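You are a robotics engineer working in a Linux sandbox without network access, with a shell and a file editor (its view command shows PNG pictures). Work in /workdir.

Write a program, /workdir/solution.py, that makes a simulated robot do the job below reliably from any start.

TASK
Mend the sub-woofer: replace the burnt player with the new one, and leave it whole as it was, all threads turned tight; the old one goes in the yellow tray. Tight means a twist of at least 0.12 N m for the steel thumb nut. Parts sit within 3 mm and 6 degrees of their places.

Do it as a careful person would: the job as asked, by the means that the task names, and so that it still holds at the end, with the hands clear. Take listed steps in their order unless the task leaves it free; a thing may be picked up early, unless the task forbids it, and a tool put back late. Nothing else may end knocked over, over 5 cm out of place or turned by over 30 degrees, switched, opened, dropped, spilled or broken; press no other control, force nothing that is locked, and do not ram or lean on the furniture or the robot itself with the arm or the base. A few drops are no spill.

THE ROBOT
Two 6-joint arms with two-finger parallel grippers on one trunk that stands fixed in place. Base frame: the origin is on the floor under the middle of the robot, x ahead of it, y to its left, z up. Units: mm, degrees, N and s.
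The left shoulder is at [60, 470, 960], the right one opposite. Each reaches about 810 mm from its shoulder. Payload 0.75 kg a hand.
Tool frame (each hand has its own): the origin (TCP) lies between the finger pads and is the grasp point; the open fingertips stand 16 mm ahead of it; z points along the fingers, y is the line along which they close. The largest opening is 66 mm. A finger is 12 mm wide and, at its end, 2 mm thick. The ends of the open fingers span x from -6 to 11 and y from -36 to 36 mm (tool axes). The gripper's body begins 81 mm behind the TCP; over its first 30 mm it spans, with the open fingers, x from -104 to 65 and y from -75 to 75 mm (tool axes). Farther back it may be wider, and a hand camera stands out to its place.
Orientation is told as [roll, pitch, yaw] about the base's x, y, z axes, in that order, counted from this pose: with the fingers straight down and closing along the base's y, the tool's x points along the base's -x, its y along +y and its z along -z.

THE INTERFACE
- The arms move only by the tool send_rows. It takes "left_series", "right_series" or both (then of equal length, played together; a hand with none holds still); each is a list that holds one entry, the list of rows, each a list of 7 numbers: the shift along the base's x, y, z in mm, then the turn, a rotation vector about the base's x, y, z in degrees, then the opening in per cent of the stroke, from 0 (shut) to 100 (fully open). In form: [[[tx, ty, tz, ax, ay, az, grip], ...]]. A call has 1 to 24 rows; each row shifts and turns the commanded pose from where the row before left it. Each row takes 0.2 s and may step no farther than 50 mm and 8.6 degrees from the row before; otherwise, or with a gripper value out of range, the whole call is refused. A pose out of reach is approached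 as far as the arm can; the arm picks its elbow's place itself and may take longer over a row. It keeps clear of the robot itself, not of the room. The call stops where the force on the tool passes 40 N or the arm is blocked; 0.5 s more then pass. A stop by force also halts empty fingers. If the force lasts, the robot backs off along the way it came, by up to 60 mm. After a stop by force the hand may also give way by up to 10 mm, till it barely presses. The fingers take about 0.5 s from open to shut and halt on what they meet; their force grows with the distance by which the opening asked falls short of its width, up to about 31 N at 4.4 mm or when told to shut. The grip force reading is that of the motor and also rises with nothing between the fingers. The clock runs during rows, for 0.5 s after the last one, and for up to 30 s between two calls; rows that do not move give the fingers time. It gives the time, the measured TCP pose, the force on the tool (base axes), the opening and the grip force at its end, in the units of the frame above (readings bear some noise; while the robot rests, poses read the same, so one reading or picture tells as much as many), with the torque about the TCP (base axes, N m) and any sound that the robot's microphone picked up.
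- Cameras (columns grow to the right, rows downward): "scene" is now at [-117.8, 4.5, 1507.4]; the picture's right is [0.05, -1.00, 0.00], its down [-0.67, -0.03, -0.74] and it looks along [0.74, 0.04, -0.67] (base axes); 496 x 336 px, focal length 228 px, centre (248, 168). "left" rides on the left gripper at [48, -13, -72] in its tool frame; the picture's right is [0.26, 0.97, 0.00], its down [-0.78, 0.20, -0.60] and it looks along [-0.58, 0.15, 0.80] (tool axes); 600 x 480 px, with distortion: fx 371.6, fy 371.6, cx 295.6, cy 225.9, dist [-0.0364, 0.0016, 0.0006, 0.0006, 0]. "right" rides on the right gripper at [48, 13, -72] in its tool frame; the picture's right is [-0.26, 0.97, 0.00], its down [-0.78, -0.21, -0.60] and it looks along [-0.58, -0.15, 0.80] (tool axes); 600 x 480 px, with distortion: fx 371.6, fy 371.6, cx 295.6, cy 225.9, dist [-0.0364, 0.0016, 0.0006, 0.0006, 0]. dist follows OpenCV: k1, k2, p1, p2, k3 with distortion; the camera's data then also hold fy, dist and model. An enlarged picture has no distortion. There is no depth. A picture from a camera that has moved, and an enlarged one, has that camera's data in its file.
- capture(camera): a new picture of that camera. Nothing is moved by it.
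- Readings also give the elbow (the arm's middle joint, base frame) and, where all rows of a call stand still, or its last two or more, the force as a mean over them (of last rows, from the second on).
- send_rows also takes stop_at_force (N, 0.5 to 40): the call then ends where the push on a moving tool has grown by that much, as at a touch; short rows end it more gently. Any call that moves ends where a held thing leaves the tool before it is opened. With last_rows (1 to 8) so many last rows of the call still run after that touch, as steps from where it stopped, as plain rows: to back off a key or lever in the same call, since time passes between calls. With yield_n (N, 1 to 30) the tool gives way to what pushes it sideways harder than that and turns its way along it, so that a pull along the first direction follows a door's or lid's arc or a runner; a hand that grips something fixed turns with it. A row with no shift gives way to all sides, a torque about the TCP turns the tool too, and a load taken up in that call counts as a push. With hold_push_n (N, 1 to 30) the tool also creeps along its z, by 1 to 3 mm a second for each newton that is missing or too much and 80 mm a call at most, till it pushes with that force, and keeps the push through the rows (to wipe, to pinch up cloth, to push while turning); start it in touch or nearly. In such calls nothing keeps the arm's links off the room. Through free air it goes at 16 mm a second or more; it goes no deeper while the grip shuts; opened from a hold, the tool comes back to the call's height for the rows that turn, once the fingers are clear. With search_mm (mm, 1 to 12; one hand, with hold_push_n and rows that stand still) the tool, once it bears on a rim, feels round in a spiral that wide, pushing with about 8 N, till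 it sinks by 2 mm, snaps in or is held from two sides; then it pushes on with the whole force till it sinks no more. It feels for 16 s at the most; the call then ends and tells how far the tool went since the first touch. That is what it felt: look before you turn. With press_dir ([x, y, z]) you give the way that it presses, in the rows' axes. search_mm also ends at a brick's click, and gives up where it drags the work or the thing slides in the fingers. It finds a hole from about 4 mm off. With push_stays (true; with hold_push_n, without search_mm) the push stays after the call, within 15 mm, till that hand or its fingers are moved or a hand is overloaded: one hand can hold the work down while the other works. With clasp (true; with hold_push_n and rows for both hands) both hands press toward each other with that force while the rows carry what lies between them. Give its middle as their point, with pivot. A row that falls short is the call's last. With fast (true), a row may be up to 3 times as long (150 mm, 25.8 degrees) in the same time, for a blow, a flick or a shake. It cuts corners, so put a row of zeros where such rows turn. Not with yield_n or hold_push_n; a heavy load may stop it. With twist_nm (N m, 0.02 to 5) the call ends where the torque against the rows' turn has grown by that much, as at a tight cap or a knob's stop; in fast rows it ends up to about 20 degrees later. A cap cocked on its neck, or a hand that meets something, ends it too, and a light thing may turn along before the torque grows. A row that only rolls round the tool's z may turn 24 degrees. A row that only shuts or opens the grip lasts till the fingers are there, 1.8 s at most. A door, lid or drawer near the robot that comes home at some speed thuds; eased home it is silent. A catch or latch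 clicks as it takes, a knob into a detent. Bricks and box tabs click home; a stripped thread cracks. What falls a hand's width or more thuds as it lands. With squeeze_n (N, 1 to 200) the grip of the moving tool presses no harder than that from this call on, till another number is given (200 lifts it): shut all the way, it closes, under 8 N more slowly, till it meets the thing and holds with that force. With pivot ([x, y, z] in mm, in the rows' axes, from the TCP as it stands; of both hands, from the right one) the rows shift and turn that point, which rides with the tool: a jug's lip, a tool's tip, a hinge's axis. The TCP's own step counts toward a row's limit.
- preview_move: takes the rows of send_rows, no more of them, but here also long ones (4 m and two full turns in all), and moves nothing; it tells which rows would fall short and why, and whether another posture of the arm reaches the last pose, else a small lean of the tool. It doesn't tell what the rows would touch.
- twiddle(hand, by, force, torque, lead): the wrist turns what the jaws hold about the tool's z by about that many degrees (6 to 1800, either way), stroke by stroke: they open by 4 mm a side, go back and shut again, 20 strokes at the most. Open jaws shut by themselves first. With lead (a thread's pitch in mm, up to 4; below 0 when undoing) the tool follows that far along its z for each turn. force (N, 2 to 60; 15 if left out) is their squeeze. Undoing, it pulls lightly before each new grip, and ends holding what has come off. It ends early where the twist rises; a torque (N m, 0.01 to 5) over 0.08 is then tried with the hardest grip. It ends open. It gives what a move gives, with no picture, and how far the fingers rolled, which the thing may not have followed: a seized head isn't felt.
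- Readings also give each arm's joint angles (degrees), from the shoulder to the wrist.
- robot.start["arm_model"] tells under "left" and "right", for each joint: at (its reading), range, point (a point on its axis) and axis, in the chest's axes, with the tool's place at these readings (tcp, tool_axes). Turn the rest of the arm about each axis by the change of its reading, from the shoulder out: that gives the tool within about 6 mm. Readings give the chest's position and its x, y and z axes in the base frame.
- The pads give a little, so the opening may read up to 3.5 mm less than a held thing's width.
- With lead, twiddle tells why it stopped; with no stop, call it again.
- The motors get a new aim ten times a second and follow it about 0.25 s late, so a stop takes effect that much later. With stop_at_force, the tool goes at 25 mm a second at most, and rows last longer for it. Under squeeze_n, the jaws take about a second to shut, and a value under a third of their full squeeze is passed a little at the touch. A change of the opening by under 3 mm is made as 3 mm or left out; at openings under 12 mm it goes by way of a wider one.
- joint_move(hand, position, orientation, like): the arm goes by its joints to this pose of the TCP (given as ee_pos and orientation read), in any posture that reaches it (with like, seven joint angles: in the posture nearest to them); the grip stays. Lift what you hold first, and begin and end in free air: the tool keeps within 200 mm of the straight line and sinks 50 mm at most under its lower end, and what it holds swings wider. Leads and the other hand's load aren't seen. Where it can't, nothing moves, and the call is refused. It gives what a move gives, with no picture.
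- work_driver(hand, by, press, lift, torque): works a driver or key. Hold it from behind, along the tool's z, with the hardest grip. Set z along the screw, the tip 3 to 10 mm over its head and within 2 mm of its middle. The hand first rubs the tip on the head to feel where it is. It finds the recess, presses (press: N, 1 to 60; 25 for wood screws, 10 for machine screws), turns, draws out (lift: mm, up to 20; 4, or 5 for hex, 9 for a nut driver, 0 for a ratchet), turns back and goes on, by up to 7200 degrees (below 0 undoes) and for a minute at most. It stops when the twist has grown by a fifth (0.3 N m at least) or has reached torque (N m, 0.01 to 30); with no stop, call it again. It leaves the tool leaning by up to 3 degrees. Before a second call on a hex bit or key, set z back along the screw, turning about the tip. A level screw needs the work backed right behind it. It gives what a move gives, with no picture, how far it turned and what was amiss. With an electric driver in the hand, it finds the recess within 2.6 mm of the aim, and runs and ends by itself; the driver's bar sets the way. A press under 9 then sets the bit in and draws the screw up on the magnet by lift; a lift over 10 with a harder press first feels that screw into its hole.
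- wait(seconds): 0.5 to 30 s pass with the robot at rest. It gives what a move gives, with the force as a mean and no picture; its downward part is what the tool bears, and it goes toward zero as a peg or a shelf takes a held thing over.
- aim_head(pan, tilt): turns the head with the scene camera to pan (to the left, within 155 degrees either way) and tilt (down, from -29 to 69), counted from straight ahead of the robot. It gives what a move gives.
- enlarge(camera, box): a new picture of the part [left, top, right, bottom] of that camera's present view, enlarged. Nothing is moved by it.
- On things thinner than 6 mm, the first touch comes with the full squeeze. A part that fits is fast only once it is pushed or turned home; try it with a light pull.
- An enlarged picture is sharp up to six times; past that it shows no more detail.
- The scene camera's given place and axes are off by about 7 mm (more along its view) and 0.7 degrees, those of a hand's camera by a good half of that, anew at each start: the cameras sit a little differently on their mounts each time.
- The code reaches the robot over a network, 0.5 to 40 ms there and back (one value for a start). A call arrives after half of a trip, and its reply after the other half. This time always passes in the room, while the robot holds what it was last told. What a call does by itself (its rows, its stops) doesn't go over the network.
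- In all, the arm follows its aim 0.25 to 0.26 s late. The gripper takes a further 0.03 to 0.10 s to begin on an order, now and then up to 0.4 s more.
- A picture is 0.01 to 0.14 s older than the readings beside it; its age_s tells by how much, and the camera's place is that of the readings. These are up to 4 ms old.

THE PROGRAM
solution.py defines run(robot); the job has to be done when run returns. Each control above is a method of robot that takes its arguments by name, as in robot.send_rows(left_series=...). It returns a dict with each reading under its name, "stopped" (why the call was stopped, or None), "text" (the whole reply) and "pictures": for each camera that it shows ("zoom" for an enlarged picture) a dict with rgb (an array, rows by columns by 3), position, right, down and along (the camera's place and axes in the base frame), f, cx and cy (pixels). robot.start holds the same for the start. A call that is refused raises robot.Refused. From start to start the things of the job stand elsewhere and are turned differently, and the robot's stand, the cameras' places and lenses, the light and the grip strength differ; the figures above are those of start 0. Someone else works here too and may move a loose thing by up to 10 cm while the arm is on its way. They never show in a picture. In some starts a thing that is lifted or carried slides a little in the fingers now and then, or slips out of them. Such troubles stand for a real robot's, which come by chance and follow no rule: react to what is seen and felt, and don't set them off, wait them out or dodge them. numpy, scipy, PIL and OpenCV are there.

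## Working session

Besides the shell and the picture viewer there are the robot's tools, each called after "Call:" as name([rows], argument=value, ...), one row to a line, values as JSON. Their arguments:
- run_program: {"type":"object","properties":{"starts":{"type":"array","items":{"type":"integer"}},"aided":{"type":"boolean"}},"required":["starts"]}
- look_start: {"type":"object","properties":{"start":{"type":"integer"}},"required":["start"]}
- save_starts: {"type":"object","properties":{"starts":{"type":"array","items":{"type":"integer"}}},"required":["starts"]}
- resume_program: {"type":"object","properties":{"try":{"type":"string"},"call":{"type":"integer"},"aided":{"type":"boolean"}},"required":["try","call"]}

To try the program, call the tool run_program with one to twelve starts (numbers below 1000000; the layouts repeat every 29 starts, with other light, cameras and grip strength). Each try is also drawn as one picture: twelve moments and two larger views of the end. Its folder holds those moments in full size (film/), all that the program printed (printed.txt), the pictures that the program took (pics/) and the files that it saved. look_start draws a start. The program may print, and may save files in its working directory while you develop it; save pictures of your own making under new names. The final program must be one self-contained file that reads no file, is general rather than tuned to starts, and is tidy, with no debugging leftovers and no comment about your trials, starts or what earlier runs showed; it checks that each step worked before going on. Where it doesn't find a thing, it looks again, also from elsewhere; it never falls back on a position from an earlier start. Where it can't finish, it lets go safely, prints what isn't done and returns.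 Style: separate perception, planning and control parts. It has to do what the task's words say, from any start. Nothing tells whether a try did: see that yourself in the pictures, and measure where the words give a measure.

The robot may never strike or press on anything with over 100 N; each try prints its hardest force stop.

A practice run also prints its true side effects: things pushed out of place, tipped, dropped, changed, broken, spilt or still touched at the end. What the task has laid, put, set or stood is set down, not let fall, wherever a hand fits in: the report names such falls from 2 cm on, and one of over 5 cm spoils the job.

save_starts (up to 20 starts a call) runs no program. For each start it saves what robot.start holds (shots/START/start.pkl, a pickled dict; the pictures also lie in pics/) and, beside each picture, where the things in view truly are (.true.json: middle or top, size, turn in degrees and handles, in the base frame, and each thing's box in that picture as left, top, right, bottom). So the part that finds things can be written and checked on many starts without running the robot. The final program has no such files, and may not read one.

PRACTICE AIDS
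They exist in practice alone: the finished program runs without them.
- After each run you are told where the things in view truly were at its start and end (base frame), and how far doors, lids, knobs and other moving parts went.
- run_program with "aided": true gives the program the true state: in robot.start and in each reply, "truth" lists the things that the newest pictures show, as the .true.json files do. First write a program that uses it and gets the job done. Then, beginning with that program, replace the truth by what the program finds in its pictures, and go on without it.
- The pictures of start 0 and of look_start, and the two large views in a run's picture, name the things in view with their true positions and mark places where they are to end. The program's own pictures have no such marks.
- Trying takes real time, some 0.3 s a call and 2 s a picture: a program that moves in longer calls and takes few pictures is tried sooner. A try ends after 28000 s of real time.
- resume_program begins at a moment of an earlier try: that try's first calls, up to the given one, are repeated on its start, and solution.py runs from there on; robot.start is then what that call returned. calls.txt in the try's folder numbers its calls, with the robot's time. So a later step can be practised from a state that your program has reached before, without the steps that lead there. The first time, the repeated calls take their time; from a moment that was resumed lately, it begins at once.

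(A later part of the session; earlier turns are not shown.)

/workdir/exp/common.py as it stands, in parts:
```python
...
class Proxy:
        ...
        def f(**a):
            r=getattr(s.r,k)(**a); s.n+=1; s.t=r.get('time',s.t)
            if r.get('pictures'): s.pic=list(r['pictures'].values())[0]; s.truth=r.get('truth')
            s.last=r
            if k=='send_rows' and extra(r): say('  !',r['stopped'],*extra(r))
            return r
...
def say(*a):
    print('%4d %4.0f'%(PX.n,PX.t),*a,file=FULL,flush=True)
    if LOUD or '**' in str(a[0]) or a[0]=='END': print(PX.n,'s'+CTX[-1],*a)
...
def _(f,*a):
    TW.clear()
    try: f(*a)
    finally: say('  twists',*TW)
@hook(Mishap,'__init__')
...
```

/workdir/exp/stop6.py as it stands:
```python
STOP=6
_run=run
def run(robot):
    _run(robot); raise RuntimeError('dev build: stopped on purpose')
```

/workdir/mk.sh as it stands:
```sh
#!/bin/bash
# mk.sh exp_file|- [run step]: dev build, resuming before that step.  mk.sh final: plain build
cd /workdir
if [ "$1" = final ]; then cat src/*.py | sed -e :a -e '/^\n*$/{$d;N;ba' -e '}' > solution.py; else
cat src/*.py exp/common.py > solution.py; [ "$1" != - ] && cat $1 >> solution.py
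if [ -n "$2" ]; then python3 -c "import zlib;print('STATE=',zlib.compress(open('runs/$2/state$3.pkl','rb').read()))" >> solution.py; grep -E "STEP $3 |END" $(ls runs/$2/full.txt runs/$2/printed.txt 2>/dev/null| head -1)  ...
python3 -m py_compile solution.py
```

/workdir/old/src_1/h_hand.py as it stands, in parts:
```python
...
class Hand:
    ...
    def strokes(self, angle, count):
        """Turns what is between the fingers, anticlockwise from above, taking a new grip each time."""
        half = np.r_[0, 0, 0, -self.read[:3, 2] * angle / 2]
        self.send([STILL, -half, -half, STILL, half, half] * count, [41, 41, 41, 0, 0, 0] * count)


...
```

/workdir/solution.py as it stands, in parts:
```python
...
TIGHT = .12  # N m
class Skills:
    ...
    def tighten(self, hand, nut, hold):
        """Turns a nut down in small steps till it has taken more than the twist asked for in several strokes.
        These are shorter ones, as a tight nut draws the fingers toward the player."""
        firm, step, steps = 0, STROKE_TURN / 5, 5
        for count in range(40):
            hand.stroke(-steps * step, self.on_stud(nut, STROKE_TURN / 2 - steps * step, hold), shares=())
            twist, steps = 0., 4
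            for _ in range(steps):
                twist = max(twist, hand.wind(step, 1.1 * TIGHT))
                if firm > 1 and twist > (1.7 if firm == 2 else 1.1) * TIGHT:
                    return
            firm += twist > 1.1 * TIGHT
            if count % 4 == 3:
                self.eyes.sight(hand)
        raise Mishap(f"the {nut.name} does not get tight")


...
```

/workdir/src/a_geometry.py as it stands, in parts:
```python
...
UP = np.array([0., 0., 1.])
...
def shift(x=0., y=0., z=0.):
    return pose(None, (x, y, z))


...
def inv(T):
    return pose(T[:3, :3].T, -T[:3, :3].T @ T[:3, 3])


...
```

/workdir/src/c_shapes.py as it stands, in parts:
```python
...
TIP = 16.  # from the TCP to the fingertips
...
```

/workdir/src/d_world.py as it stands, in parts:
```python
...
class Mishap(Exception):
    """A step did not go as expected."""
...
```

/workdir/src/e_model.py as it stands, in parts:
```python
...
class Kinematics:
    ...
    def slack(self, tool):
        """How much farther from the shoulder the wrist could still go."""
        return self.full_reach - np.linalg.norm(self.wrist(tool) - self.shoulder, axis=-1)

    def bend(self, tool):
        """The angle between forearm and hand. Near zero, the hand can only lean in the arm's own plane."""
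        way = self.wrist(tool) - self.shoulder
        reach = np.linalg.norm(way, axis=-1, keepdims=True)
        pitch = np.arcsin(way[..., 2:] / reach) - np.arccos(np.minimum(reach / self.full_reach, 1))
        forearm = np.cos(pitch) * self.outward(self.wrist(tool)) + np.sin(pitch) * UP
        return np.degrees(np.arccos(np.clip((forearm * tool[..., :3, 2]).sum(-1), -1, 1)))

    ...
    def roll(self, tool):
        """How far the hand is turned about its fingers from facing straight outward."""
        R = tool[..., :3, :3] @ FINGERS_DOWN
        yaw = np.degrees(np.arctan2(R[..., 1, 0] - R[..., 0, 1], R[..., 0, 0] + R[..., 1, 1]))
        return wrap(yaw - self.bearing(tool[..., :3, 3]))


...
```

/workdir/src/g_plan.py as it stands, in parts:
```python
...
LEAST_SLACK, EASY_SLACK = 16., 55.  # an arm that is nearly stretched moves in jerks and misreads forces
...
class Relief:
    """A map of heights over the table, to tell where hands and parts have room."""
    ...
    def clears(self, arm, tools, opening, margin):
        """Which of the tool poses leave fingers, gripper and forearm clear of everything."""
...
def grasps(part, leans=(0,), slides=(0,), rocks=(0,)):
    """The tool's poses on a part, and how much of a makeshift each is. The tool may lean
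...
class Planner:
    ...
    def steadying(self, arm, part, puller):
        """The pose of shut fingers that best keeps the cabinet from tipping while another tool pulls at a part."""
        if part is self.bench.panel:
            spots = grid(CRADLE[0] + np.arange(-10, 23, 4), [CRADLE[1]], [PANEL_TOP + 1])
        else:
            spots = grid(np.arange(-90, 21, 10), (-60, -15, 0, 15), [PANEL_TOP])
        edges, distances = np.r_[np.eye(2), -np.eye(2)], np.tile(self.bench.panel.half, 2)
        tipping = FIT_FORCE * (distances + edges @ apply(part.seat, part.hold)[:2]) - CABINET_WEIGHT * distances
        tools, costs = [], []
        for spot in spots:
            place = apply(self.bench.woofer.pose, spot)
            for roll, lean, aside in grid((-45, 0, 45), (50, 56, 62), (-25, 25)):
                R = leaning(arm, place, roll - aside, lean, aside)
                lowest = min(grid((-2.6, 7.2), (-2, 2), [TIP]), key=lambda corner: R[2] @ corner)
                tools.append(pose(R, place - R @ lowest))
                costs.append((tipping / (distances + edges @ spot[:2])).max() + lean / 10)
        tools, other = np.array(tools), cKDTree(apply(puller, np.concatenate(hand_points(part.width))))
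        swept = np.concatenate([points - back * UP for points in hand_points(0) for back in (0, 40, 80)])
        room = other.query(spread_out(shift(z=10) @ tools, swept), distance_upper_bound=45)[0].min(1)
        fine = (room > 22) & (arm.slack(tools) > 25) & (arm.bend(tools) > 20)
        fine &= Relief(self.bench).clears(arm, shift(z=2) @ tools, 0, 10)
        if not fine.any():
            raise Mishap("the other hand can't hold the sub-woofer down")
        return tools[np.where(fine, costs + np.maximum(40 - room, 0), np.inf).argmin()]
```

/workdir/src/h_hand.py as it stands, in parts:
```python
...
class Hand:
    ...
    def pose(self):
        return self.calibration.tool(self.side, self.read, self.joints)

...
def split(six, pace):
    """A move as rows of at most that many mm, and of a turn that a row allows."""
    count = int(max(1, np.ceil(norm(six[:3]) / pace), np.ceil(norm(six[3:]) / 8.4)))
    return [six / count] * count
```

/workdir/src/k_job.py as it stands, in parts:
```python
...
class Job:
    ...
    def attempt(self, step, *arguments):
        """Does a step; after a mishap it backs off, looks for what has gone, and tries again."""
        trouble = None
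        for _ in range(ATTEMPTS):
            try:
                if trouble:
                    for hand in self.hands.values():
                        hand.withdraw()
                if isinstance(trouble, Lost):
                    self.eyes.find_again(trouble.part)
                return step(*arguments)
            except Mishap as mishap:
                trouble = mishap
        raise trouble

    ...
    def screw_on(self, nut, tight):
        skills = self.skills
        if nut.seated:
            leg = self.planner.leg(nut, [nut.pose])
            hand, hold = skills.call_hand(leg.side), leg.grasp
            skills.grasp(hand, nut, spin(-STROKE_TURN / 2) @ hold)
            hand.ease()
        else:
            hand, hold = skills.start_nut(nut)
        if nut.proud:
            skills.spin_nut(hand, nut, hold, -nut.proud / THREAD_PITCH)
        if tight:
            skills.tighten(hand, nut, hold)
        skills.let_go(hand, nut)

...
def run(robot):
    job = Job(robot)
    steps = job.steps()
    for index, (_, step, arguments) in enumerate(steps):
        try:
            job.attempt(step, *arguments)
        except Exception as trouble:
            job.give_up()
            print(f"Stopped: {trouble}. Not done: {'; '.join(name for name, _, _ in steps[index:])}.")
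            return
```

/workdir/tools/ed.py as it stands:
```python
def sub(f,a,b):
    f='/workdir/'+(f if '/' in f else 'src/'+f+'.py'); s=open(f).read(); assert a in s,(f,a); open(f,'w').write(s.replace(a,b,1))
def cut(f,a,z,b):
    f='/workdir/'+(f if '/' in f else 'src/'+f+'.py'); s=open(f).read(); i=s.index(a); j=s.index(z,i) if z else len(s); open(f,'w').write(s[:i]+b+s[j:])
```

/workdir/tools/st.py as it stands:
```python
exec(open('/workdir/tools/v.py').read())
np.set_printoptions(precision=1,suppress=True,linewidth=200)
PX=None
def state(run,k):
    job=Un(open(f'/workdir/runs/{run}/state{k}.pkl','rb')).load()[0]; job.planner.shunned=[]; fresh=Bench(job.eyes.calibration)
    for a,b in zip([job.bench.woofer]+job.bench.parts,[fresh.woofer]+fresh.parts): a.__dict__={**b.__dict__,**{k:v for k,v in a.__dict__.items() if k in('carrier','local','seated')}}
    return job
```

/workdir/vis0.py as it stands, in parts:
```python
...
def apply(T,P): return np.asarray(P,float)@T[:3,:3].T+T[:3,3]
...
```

```bash
cd /workdir && ./mk.sh final; awk '$1>=229 && $1<=280' runs/058_start1000/rows.txt | cut -c1-190; cat > /tmp/t5.py <<'E'
exec(open('/workdir/tools/st.py').read())
for r in ['057_start1000']+[f.split('/')[-2] for f in sorted(glob.glob('/workdir/runs/05[345]_*/state5.pkl'))]:
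    j=state(r,5); b=j.bench; pl=j.planner; p=b.panel
    leg=pl.leg(p,[pl.booked.get(p,p.pose)]) if False else None
    tools=p.pose@grasps(p)[0]; a=pl.arms['left']; puller=tools[np.abs(a.roll(tools)).argmin()]
    arm=pl.arms['right']; T=pl.steadying(arm,p,puller); B=inv(b.woofer.pose)@T
    print(r[9:],'tip',apply(B,TIP*UP)[:2],'z',B[:3,2].round(2).tolist(),'x',B[:3,0].round(2).tolist(),'slack %d'%arm.slack(T))
E
python3 /tmp/t5.py
```

```text
229 319.6 l 2 [ 0.2 -0.2  3.  -0.1 -0.2 -0. ] tip [ 66.1  -5.2 144.2] F [ 8.7 -4.7  3.5] Tz -0.09 w 57.2 lag [ 2.1 -1.1 11.3 -0.9 -1.2 -0. ]
230 320.5 l 2 [ 0.7 -0.3  3.  -0.2 -0.4 -0. ] tip [ 66.2  -5.3 144.2] F [10.  -6.   2.9] Tz -0.03 w 57.2 lag [ 2.9 -1.5 14.3 -1.  -1.5 -0.1]
231 321.4 l 2 [ 0.6 -0.3  3.  -0.2 -0.4 -0. ] tip [ 66.1  -5.3 144.3] F [ 8.5 -4.3 -0.5] Tz -0.09 w 57.2 lag [ 3.6 -1.7 17.2 -1.2 -1.9 -0.1]
232 322.4 l 2 [ 0.7 -0.3  3.  -0.2 -0.3 -0. ] tip [ 65.9  -5.3 144.3] F [ 4.7 -1.7 -5.4] Tz -0.08 w 57.2 lag [ 4.4 -2.  20.2 -1.4 -2.3 -0.1]
233 323.3 l 2 [ 0.8 -0.3  3.  -0.2 -0.4 -0. ] tip [ 66.1  -5.2 144.4] F [ 6.7 -4.9 -6.2] Tz -0.07 w 57.2 lag [ 5.  -2.4 23.1 -1.5 -2.5 -0.1]
234 324.2 l 2 [ 0.7 -0.3  3.  -0.2 -0.3 -0. ] tip [ 66.   -5.2 144.5] F [ 9.4 -3.8 -6.1] Tz -0.14 w 57.2 lag [ 5.8 -2.7 26.  -1.7 -2.9 -0.1]
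235 325.1 l 2 [ 0.7 -0.3  3.  -0.2 -0.3 -0. ] tip [ 65.8  -5.2 144.5] F [ -6.1   3.2 -16.3] Tz -0.03 w 57.2 lag [ 6.7 -3.  29.  -1.9 -3.2 -0.1]
236 326.1 l 2 [ 0.9 -0.3  3.  -0.2 -0.4 -0. ] tip [ 65.9  -5.2 144.6] F [  6.1  -1.7 -12. ] Tz -0.09 w 57.2 lag [ 7.5 -3.3 31.9 -2.1 -3.6 -0. ]
237 327.0 l 2 [ 0.8 -0.3  3.  -0.2 -0.3 -0. ] tip [ 65.8  -5.2 144.6] F [  1.9  -0.7 -15.2] Tz -0.05 w 57.2 lag [ 8.4 -3.7 34.9 -2.3 -3.9 -0.1]
238 327.9 l 2 [ 0.9 -0.3  3.  -0.2 -0.4 -0. ] tip [ 67.   -7.8 150.5] F [ -2.5   1.  -12.6] Tz -0.05 w 57.5 lag [ 8.  -1.6 31.9 -2.  -3.6  0.2] heard: pop
239 328.8 l 2 [-1.7  1.5  3.   0.2  0.4  0. ] tip [ 67.   -7.9 150.8] F [13.3 -8.6 -9. ] Tz -0.06 w 57.2 lag [ 6.3  0.  34.6 -1.8 -3.3  0.2]
240 330.3 l 5 [ -4.   -1.3 -26.7   1.3   2.3  -0.2] tip [ 66.9  -7.7 150.5] F [-2.1  1.8 -0.3] Tz -0.05 w 57.2 lag [ 2.4 -1.5  8.2 -0.6 -1.  -0.1]
241 333.7 r 14 [ 8.5 22.5 96.3  7.4 -6.1  2.1] tip [-12.5 -39.7 143.6] F [ -6.8 -15.3  -1.3] Tz -0.03 w 0.0 lag [-0.2  3.3 13.7  1.3 -0.9  0.4]
242 334.6 r 2 [-0.8  0.2  5.   0.1 -0.   0. ] tip [-12.5 -39.8 143.7] F [ -8.1 -20.2  -3.6] Tz 0.06 w 0.0 lag [-0.9  3.5 18.5  1.8 -1.2  0.5]
243 335.5 r 2 [-0.6  1.1  5.   0.4 -0.3  0.2] tip [-12.4 -39.6 143.8] F [-0.5  2.5 -6. ] Tz -0.07 w 0.0 lag [-1.6  4.4 23.5  1.9 -1.7  0.7]
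244 336.4 r 2 [-0.6  1.1  5.   0.5 -0.3  0.2] tip [-12.4 -39.6 143.8] F [-2.3 -5.5 -7.2] Tz -0.08 w 0.0 lag [-2.2  5.5 28.5  2.3 -1.9  1. ]
245 337.4 r 2 [-0.6  1.1  5.   0.5 -0.3  0.2] tip [-11.8 -39.2 143.6] F [ 2.   7.3 -8.1] Tz -0.12 w 0.0 lag [-3.4  6.2 33.8  2.5 -1.8  1.1]
246 338.3 r 2 [-0.7  0.8  5.   0.5 -0.3  0.2] tip [-11.8 -39.1 143.6] F [ 4.   9.5 -9.9] Tz -0.08 w 0.0 lag [-4.1  7.  38.8  3.1 -1.9  1.1]
247 339.2 r 2 [-0.7  0.8  5.   0.4 -0.3  0.2] tip [-11.8 -39.1 143.6] F [  3.3  10.9 -11.6] Tz -0.07 w 0.0 lag [-4.8  7.8 43.8  3.6 -2.1  1.3]
248 340.1 r 2 [-0.7  0.7  5.   0.4 -0.3  0.2] tip [-11.3 -38.3 143.8] F [  6.1  14.6 -14.4] Tz 0.02 w 0.0 lag [-5.9  7.8 48.7  3.7 -2.3  1.1]
249 341.0 r 2 [ 0.2  1.7  5.   0.4 -0.3  0.2] tip [-11.5 -38.4 143.9] F [  4.2   7.7 -14.9] Tz -0.13 w 0.0 lag [-5.6  9.6 53.5  3.9 -2.9  1.5]
250 341.9 r 2 [-0.7  0.3  5.   0.4 -0.3  0.1] tip [-11.4 -38.4 144. ] F [  2.3   6.5 -16.3] Tz -0.14 w 0.0 lag [-6.4  9.9 58.5  4.6 -3.   1.4]
251 342.9 r 2 [-0.7  0.3  5.   0.4 -0.3  0.2] tip [-11.2 -38.2 144. ] F [  8.   17.2 -18.3] Tz -0.14 w 0.0 lag [-7.2 10.  63.5  5.  -3.2  1.6]
252 343.8 r 2 [ 0.3  1.8  5.   0.4 -0.3  0.2] tip [-10.9 -37.9 143.9] F [  1.1   0.3 -18.1] Tz 0.05 w 0.0 lag [-7.2 11.5 68.6  5.4 -3.4  1.5]
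253 344.7 r 2 [-0.7  0.2  5.   0.5 -0.3  0.2] tip [-10.6 -37.2 144.5] F [  7.7  20.1 -22. ] Tz -0.13 w 0.0 lag [-8.2 11.  73.1  5.5 -3.6  1.7]
254 345.6 r 4 [-16.9 -11.2  12.4   0.    0.    0. ] tip [-11.4 -37.8 143.3] F [ -5.9 -14.7   0.5] Tz -0.02 w 0.0 lag [0. 0. 0. 0. 0. 0.] stopped in row 2 (right hand): the force on the tool 
255 346.6 l 2 [-0.1  0.2 -0.3  0.  -0.   0.1] tip [ 68.6  -5.9 149.8] F [ 5.9 -2.7  1.8] Tz -0.09 w 57.2 lag [ 0.7 -3.2  8.6 -0.7 -0.9 -0. ]
256 347.3 l 1 [0. 0. 0. 0. 0. 0.] tip [ 68.2  -5.6 149.7] F [0.5 0.3 0.1] Tz -0.04 w 66.0 lag [ 1.1 -3.5  8.7 -0.7 -1.  -0.4]
257 349.0 l 6 [ 3.2 -1.8 40.6 -0.8 -1.3 -0. ] tip [ 70.7  -7.  177.9] F [-1.4  0.7 -5. ] Tz -0.05 w 66.0 lag [ 1.8 -4.1 20.9 -1.3 -2.1 -0.4]
259 350.9 r 3 [ 0.9  3.6 15.4  1.3 -0.9  0.5] tip [-11.1 -37.4 143.4] F [ -5.4 -10.7  -3.6] Tz -0.14 w 0.0 lag [ 0.6  3.1 15.3  1.1 -0.9  0.6]
260 351.8 r 1 [0. 0. 0. 0. 0. 0.] tip [ -8.7 -36.5 148.7] F [-3.8 -8.7 -1.5] Tz 0.02 w 10.4 lag [-1.6  2.1 10.2  0.7 -0.4  0.5]
261 353.9 r 8 [ 1.1  5.  67.1  1.9 -1.3  0.6] tip [-14.  -30.3 169.2] F [ -9.3 -20.6 -18.9] Tz 0.10 w 12.7 lag [ 5.4  1.2 56.2  4.3 -3.2 -0. ]
263 356.1 r 37 [-204.6 -590.2  119.4   16.1   79.9 -110.7] tip [-12.5 -44.6 148.1] F [-10.6 -21.9   1.9] Tz -0.08 w 10.7 lag [0. 0. 0. 0. 0. 0.] stopped in row 2 (right hand): the force on t
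264 357.2 l 3 [ 0.1 -0.   1.4 -0.  -0.  -0. ] tip [ 70.1  -9.8 180.7] F [ 3.9 -1.   1.7] Tz -0.04 w 66.0 lag [ 2.4 -1.2 19.5 -1.3 -1.7 -0.1]
266 359.9 r 7 [ 2.3  9.3 76.6  3.4 -2.3  1.2] tip [-14.6 -35.6 171.4] F [ -8.3 -19.9 -19. ] Tz 0.21 w 12.5 lag [ 5.4  0.4 53.1  4.7 -2.3 -0.5]
268 362.1 r 36 [-204.5 -584.7  119.5   15.6   75.9 -110.8] tip [-13.5 -50.8 147.8] F [-12.  -23.5   1.3] Tz -0.05 w 10.9 lag [0. 0. 0. 0. 0. 0.] stopped in row 2 (right hand): the force on t
270 364.8 r 7 [ 2.7  9.6 76.2  3.6 -2.4  1.2] tip [-14.6 -41.4 173.3] F [-10.6 -26.  -19.4] Tz 0.17 w 12.7 lag [ 4.8  0.2 50.4  4.5 -2.8 -0.5]
272 366.9 r 36 [-204.6 -579.3  119.6   15.5   72.5 -111.2] tip [-12.2 -54.8 147.9] F [-11.  -20.8   1.2] Tz -0.09 w 10.7 lag [0. 0. 0. 0. 0. 0.] stopped in row 2 (right hand): the force on t
274 369.6 r 7 [ 3.2  9.7 75.7  3.7 -2.5  1.2] tip [-12.2 -44.9 173.3] F [ -9.8 -21.7 -19.4] Tz 0.16 w 12.5 lag [ 4.3 -0.3 50.1  4.6 -2.5 -0.7]
277 379.7 r 36 [-206.8 -576.1  119.5   15.8   69.6 -111.4] tip [-281.9 -609.7  278.8] F [1.1 0.5 3.5] Tz -0.05 w 9.9 lag [-0.   3.  55.4 -4.3 -1.8 -1. ]
278 382.1 l 9 [ -9.8  10.5 -34.9   2.7   4.1   0.7] tip [ 62.4   0.5 157.9] F [ 1.3 -0.7  3.7] Tz -0.03 w 66.0 lag [ 0.4  0.   7.9 -0.  -0.3  0.4]
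280 386.7 l 8 [-16.3 -80.5  -3.5  -0.4  -0.7  -8.4] tip [ 62.1  -1.4 153.8] F [ 1.6 -0.8  2.7] Tz -0.06 w 66.0 lag [-0.2 -0.   0.5 -0.3 -0.  -0.3]
1000 tip [-14.  -39.7] z [0.79, 0.4, -0.47] x [0.49, -0.87, 0.08] slack 25
100 tip [ -6.4 -32.8] z [0.77, 0.31, -0.56] x [-0.05, -0.84, -0.53] slack 166
101 tip [ -4.3 -37.6] z [0.78, 0.41, -0.47] x [-0.37, -0.3, -0.88] slack 28
111 tip [ -7.5 -32.6] z [0.69, 0.46, -0.56] x [0.12, -0.84, -0.53] slack 130
81 tip [ -7.2 -32.6] z [0.71, 0.43, -0.56] x [0.09, -0.84, -0.53] slack 71
83 tip [ -7.2 -32.6] z [0.71, 0.42, -0.56] x [0.08, -0.84, -0.53] slack 39
84 tip [ -7.2 -32.6] z [0.72, 0.42, -0.56] x [0.08, -0.84, -0.53] slack 57
85 tip [ -7.4 -32.6] z [0.7, 0.45, -0.56] x [0.12, -0.84, -0.53] slack 88
86 tip [ -7.8 -32.5] z [0.66, 0.5, -0.56] x [0.18, -0.83, -0.53] slack 79
88 tip [ -6.5 -32.8] z [0.76, 0.32, -0.56] x [-0.03, -0.85, -0.53] slack 197
90 tip [ -7.7 -32.6] z [0.67, 0.49, -0.56] x [0.16, -0.83, -0.53] slack 88
98 tip [ -7.1 -32.6] z [0.72, 0.42, -0.56] x [0.07, -0.84, -0.53] slack 40
99 tip [ -6.9 -32.6] z [0.73, 0.39, -0.56] x [0.04, -0.85, -0.53] slack 155
103 tip [ -7.3 -32.6] z [0.7, 0.44, -0.56] x [0.1, -0.84, -0.53] slack 134
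104 tip [ -7.7 -32.6] z [0.67, 0.49, -0.56] x [0.16, -0.83, -0.53] slack 85
105 tip [ -6.5 -32.8] z [0.76, 0.32, -0.56] x [-0.03, -0.85, -0.53] slack 165
108 tip [ -6.6 -32.7] z [0.75, 0.35, -0.56] x [-0.01, -0.85, -0.53] slack 161
112 tip [ -7.2 -32.6] z [0.72, 0.42, -0.56] x [0.08, -0.84, -0.53] slack 51
117 tip [ -6.5 -32.8] z [0.76, 0.32, -0.56] x [-0.03, -0.85, -0.53] slack 197
87 tip [ -7.4 -32.6] z [0.69, 0.45, -0.56] x [0.12, -0.84, -0.53] slack 83
89 tip [ -7.3 -32.6] z [0.71, 0.43, -0.56] x [0.09, -0.84, -0.53] slack 72
92 tip [ -7.1 -32.6] z [0.72, 0.42, -0.56] x [0.07, -0.84, -0.53] slack 125
93 tip [ -7.6 -32.6] z [0.68, 0.47, -0.56] x [0.14, -0.83, -0.53] slack 98
94 tip [ -7.5 -32.6] z [0.68, 0.47, -0.56] x [0.14, -0.84, -0.53] slack 82
97 tip [ -7.3 -32.6] z [0.71, 0.44, -0.56] x [0.1, -0.84, -0.53] slack 126
121 tip [ -7.4 -32.6] z [0.7, 0.45, -0.56] x [0.12, -0.84, -0.53] slack 121
122 tip [ -7.5 -32.6] z [0.69, 0.46, -0.56] x [0.13, -0.84, -0.53] slack 98
126 tip [ -7.4 -32.6] z [0.69, 0.45, -0.56] x [0.12, -0.84, -0.53] slack 125
129 tip [ -6.5 -32.7] z [0.76, 0.33, -0.56] x [-0.02, -0.85, -0.53] slack 163
132 tip [ -7.3 -32.6] z [0.7, 0.44, -0.56] x [0.1, -0.84, -0.53] slack 132
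134 tip [ -6.6 -32.7] z [0.76, 0.34, -0.56] x [-0.01, -0.85, -0.53] slack 164
136 tip [ -7.3 -32.6] z [0.7, 0.44, -0.56] x [0.11, -0.84, -0.53] slack 60
137 tip [ -6.5 -32.8] z [0.76, 0.32, -0.56] x [-0.04, -0.85, -0.53] slack 163
138 tip [ -6.4 -32.8] z [0.77, 0.31, -0.56] x [-0.05, -0.84, -0.53] slack 162
140 tip [ -7.4 -32.6] z [0.69, 0.45, -0.56] x [0.12, -0.84, -0.53] slack 126
142 tip [ -7.2 -32.6] z [0.71, 0.43, -0.56] x [0.09, -0.84, -0.53] slack 57
146 tip [ -6.5 -32.8] z [0.76, 0.33, -0.56] x [-0.03, -0.85, -0.53] slack 196
```

```bash
cd /workdir && cat > /tmp/t6.py <<'E'
exec(open('/workdir/tools/st.py').read())
from collections import Counter
C=Counter(); odd=[]
for f in sorted(glob.glob('/workdir/runs/05[1-57]_*/state2.pkl')):
    r=f.split('/')[-2]
    for k in (2,3,4,5):
        try: j=state(r,k)
        except FileNotFoundError: continue
        b=j.bench; pl=j.planner; p=(*b.knobs,b.panel)[k-2]
        tools=p.pose@grasps(p)[0]; a=pl.arms['left']; puller=tools[np.abs(a.roll(tools)).argmin()]
        arm=pl.arms['right']
        try: T=pl.steadying(arm,p,puller)
        except Mishap: odd.append((r,k,'none')); continue
        key=(k==5,round(abs(T[2,2]),2),round(abs(T[2,1]),2)); C[key]+=1
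        if abs(T[2,1])>.7 and k==5 or arm.slack(T)<30 and k==5: odd.append((r[9:],k,key[1:],int(arm.slack(T))))
for k in sorted(C): print([float(x) for x in k],C[k])
print(*odd,sep='\n')
E
python3 /tmp/t6.py 2>&1 | sed 's/np.float64//g'
```

```text
[0.0, 0.47, 0.08] 21
[0.0, 0.47, 0.68] 119
[0.0, 0.47, 0.88] 41
[0.0, 0.56, 0.83] 2
[1.0, 0.47, 0.08] 2
[1.0, 0.47, 0.88] 1
[1.0, 0.56, 0.64] 58
('72', 5, ((0.47), (0.08)), 27)
('101', 5, ((0.47), (0.08)), 28)
('1000', 5, ((0.47), (0.88)), 25)
```

```bash
cd /workdir && python3 - <<'E'
exec(open('tools/ed.py').read())
sub('g_plan','''        fine = (room > 22) & (arm.slack(tools) > 25) & (arm.bend(tools) > 20)
        fine &= Relief(self.bench).clears(arm, shift(z=2) @ tools, 0, 10)
        if not fine.any():
            raise Mishap("the other hand can't hold the sub-woofer down")
        return tools[np.where(fine, costs + np.maximum(40 - room, 0), np.inf).argmin()]
''','''        fine = (room > 22) & (arm.slack(tools) > LEAST_SLACK) & (arm.bend(tools) > 20)
        fine &= Relief(self.bench).clears(arm, shift(z=2) @ tools, 0, 10)
        if not fine.any():
            raise Mishap("the other hand can't hold the sub-woofer down")
        costs += np.maximum(40 - room, 0) + 5 * np.maximum(25 - arm.slack(tools), 0)
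        if part is self.bench.panel:  # it jumps up as it comes free, so no finger should lie flat over it
            costs += 100 * (np.abs(tools[:, 2, 1]) > .7)
        return tools[np.where(fine, costs, np.inf).argmin()]
''')
E
./mk.sh exp/stop6.py; python3 /tmp/t6.py 2>&1 | sed 's/np.float64//g'; ./mk.sh exp/stop6.py 057_start1000 5
```

```text
[0.0, 0.47, 0.08] 21
[0.0, 0.47, 0.68] 119
[0.0, 0.47, 0.88] 41
[0.0, 0.56, 0.83] 2
[1.0, 0.47, 0.08] 3
[1.0, 0.56, 0.64] 58
('72', 5, ((0.47), (0.08)), 27)
('101', 5, ((0.47), (0.08)), 28)
('1000', 5, ((0.47), (0.08)), 25)
 183  258 STEP 5 lift off the face panel
```

Call:
resume_program(try="057_start1000", call=183, aided=true)

```text
start 1000: the program crashed; ended at 367 s after 82 calls; force stops 0; side effects: sub cabinet was pushed out of place; picture: runs/059_start1000/film.png
truly, at the start (base frame, mm): new player middle [524.0, -43.0, 756.0], turned -144.0 degrees; sub-woofer face panel middle [545.0, 150.0, 870.0], turned -90.0 degrees; black control knob middle [469.0, 188.0, 890.0], turned -90.0 degrees; black control knob middle [505.0, 188.0, 890.0], turned -90.0 degrees; black control knob middle [541.0, 188.0, 890.0], turned -90.0 degrees; burnt player middle [515.0, 112.0, 866.0], turned -90.0 degrees; yellow tray top [382.0, -22.0, 744.0], turned 85.0 degrees; yellow tray middle [382.0, -22.0, 751.0], turned 85.0 degrees; small sub-woofer middle [545.0, 150.0, 817.0], turned -90.0 degrees
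truly, at the end (base frame, mm): new player middle [524.0, -43.0, 756.0], turned -144.0 degrees; clamp frame middle [447.0, 160.0, 861.0], turned -85.0 degrees; sub-woofer face panel middle [440.0, 391.0, 760.0], turned -84.0 degrees; black control knob middle [588.0, 375.0, 747.0], turned -55.0 degrees; burnt player middle [447.0, 160.0, 866.0], turned -85.0 degrees; yellow tray top [382.0, -22.0, 744.0], turned 85.0 degrees; rear right speaker middle [625.0, 525.0, 792.0], turned -90.0 degrees; small sub-woofer middle [473.0, 201.0, 817.0], turned -85.0 degrees; front right speaker middle [625.0, 620.0, 792.0], turned -90.0 degrees; sub-woofer leaflet middle [783.0, 235.0, 873.0], turned -95.0 degrees; yellow audio lead middle [433.0, 702.0, 742.0]; red audio lead middle [505.0, 715.0, 743.0]; test player middle [625.0, 733.0, 777.0], turned -90.0 degrees; yellow tray middle [382.0, -22.0, 751.0], turned 85.0 degrees
265 sx END
Traceback (most recent call last):
  File "solution.py", line 2477, in run
    _run(robot); raise RuntimeError('dev build: stopped on purpose')
                 ^^^^^^^^^^^^^^^^^^^^^^^^^^^^^^^^^^^^^^^^^^^^^^^^^^^
RuntimeError: dev build: stopped on purpose
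```

```bash
cd /workdir && awk '$1>=236 && $1<=250 && $3=="r"' runs/059_start1000/rows.txt | cut -c1-110; python3 - <<'E'
exec(open('tools/ed.py').read())
sub('j_skills','''        """Turns a nut down in small steps till it has taken more than the twist asked for in several strokes.
        These are shorter ones, as a tight nut draws the fingers toward the player."""''','''        """Turns a nut down in small steps till it has taken more than the twist asked for in several strokes,
        and gives the last twist. These strokes are shorter, as a tight nut draws the fingers toward the player."""''')
sub('j_skills','''                if firm > 1 and twist > (1.7 if firm == 2 else 1.1) * TIGHT:
                    return
''','''                if firm > 1 and twist > (1.7 if firm == 2 else 1.1) * TIGHT:
                    return twist
''')
sub('k_job','''            skills.tighten(hand, nut, hold)
''','''            print(f"Tightened {nut.name} to {skills.tighten(hand, nut, hold):.2f} N m.")
''')
sub('k_job','''                if trouble:
                    for hand in self.hands.values():
''','''                if trouble:
                    print(f"Trying again: {trouble}.")
                    for hand in self.hands.values():
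''')
sub('k_job','''steps[index:])}.")
            return
''','''steps[index:])}.")
            return
    print("The sub-woofer is mended.")
''') if 'steps[index:])}.")\n            return\n' in open('src/k_job.py').read() else print('tail differs')
E
sed -i "s/    try: f(\*a)\n    finally: say('  twists'/X/" exp/common.py; python3 - <<'E'
s=open('/workdir/exp/common.py').read()
s=s.replace("    try: f(*a)\n    finally: say('  twists'","    try: return f(*a)\n    finally: say('  twists'"); open('/workdir/exp/common.py','w').write(s)
E
./mk.sh final; diff old/final_056.py solution.py; python3 -c "import solution"; python3 -c "print([(s,s%29) for s in (2015,2002,2006,2007,2011,2012,2013,2014,2017,2019,2022,2025)])"
```

```text
236 326.1 r 4 [-17.1 -10.8   9.7   0.    0.    0. ] tip [-29.3 -46.5 171.3] F [ 6.7 16.2 -3.2] Tz -0.11 w 0.0 
237 327.4 r 4 [-17.7 -11.   10.8   0.    0.    0. ] tip [-47.5 -54.9 184.5] F [ 5.5 15.  -3.5] Tz -0.10 w 0.0 
238 328.7 r 4 [-17.6 -11.6   7.3   0.    0.    0. ] tip [-65.4 -64.9 193.1] F [ 5.6 14.5 -3.4] Tz -0.10 w 0.0 
239 330.0 r 4 [-17.9 -10.6   8.3   0.    0.    0. ] tip [-85.1 -71.7 203.5] F [ 4.9 12.7 -3.5] Tz -0.10 w 0.0 
240 331.3 r 4 [-16.2 -12.5   7.7   0.    0.    0. ] tip [-102.9  -82.1  213.2] F [ 3.7 12.  -3.3] Tz -0.06 w 0
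243 338.1 r 25 [-116.3 -529.5  107.8  -22.7   56.9  -38.4] tip [-279.8 -608.5  332.3] F [3.9 1.4 4.1] Tz -0.05
1325c1325
<         fine = (room > 22) & (arm.slack(tools) > 25) & (arm.bend(tools) > 20)
---
>         fine = (room > 22) & (arm.slack(tools) > LEAST_SLACK) & (arm.bend(tools) > 20)
1329c1329,1332
<         return tools[np.where(fine, costs + np.maximum(40 - room, 0), np.inf).argmin()]
---
>         costs += np.maximum(40 - room, 0) + 5 * np.maximum(25 - arm.slack(tools), 0)
>         if part is self.bench.panel:  # it jumps up as it comes free, so no finger should lie flat over it
>             costs += 100 * (np.abs(tools[:, 2, 1]) > .7)
>         return tools[np.where(fine, costs, np.inf).argmin()]
1572a1576,1582
>     def lift_off(self, goal):
>         """Leaves what it bears on till it is as high as the goal; a stretched arm trails far behind its aim."""
>         self.ease()
>         for _ in range(12):
>             if self.miss(goal)[2] > 0:
>                 self.inch(5, goal)
> 
1972,1973c1982
<             helper.ease()
<             helper.glide(near)
---
>             helper.lift_off(near)
2134,2135c2143,2144
<         """Turns a nut down in small steps till it has taken more than the twist asked for in several strokes.
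<         These are shorter ones, as a tight nut draws the fingers toward the player."""
---
>         """Turns a nut down in small steps till it has taken more than the twist asked for in several strokes,
>         and gives the last twist. These strokes are shorter, as a tight nut draws the fingers toward the player."""
2143c2152
<                     return
---
>                     return twist
2192a2202
>                     print(f"Trying again: {trouble}.")
2317c2327
<             skills.tighten(hand, nut, hold)
---
>             print(f"Tightened {nut.name} to {skills.tighten(hand, nut, hold):.2f} N m.")
2337a2348
>     print("The sub-woofer is mended.")
[(2015, 14), (2002, 1), (2006, 5), (2007, 6), (2011, 10), (2012, 11), (2013, 12), (2014, 13), (2017, 16), (2019, 18), (2022, 21), (2025, 24)]
```

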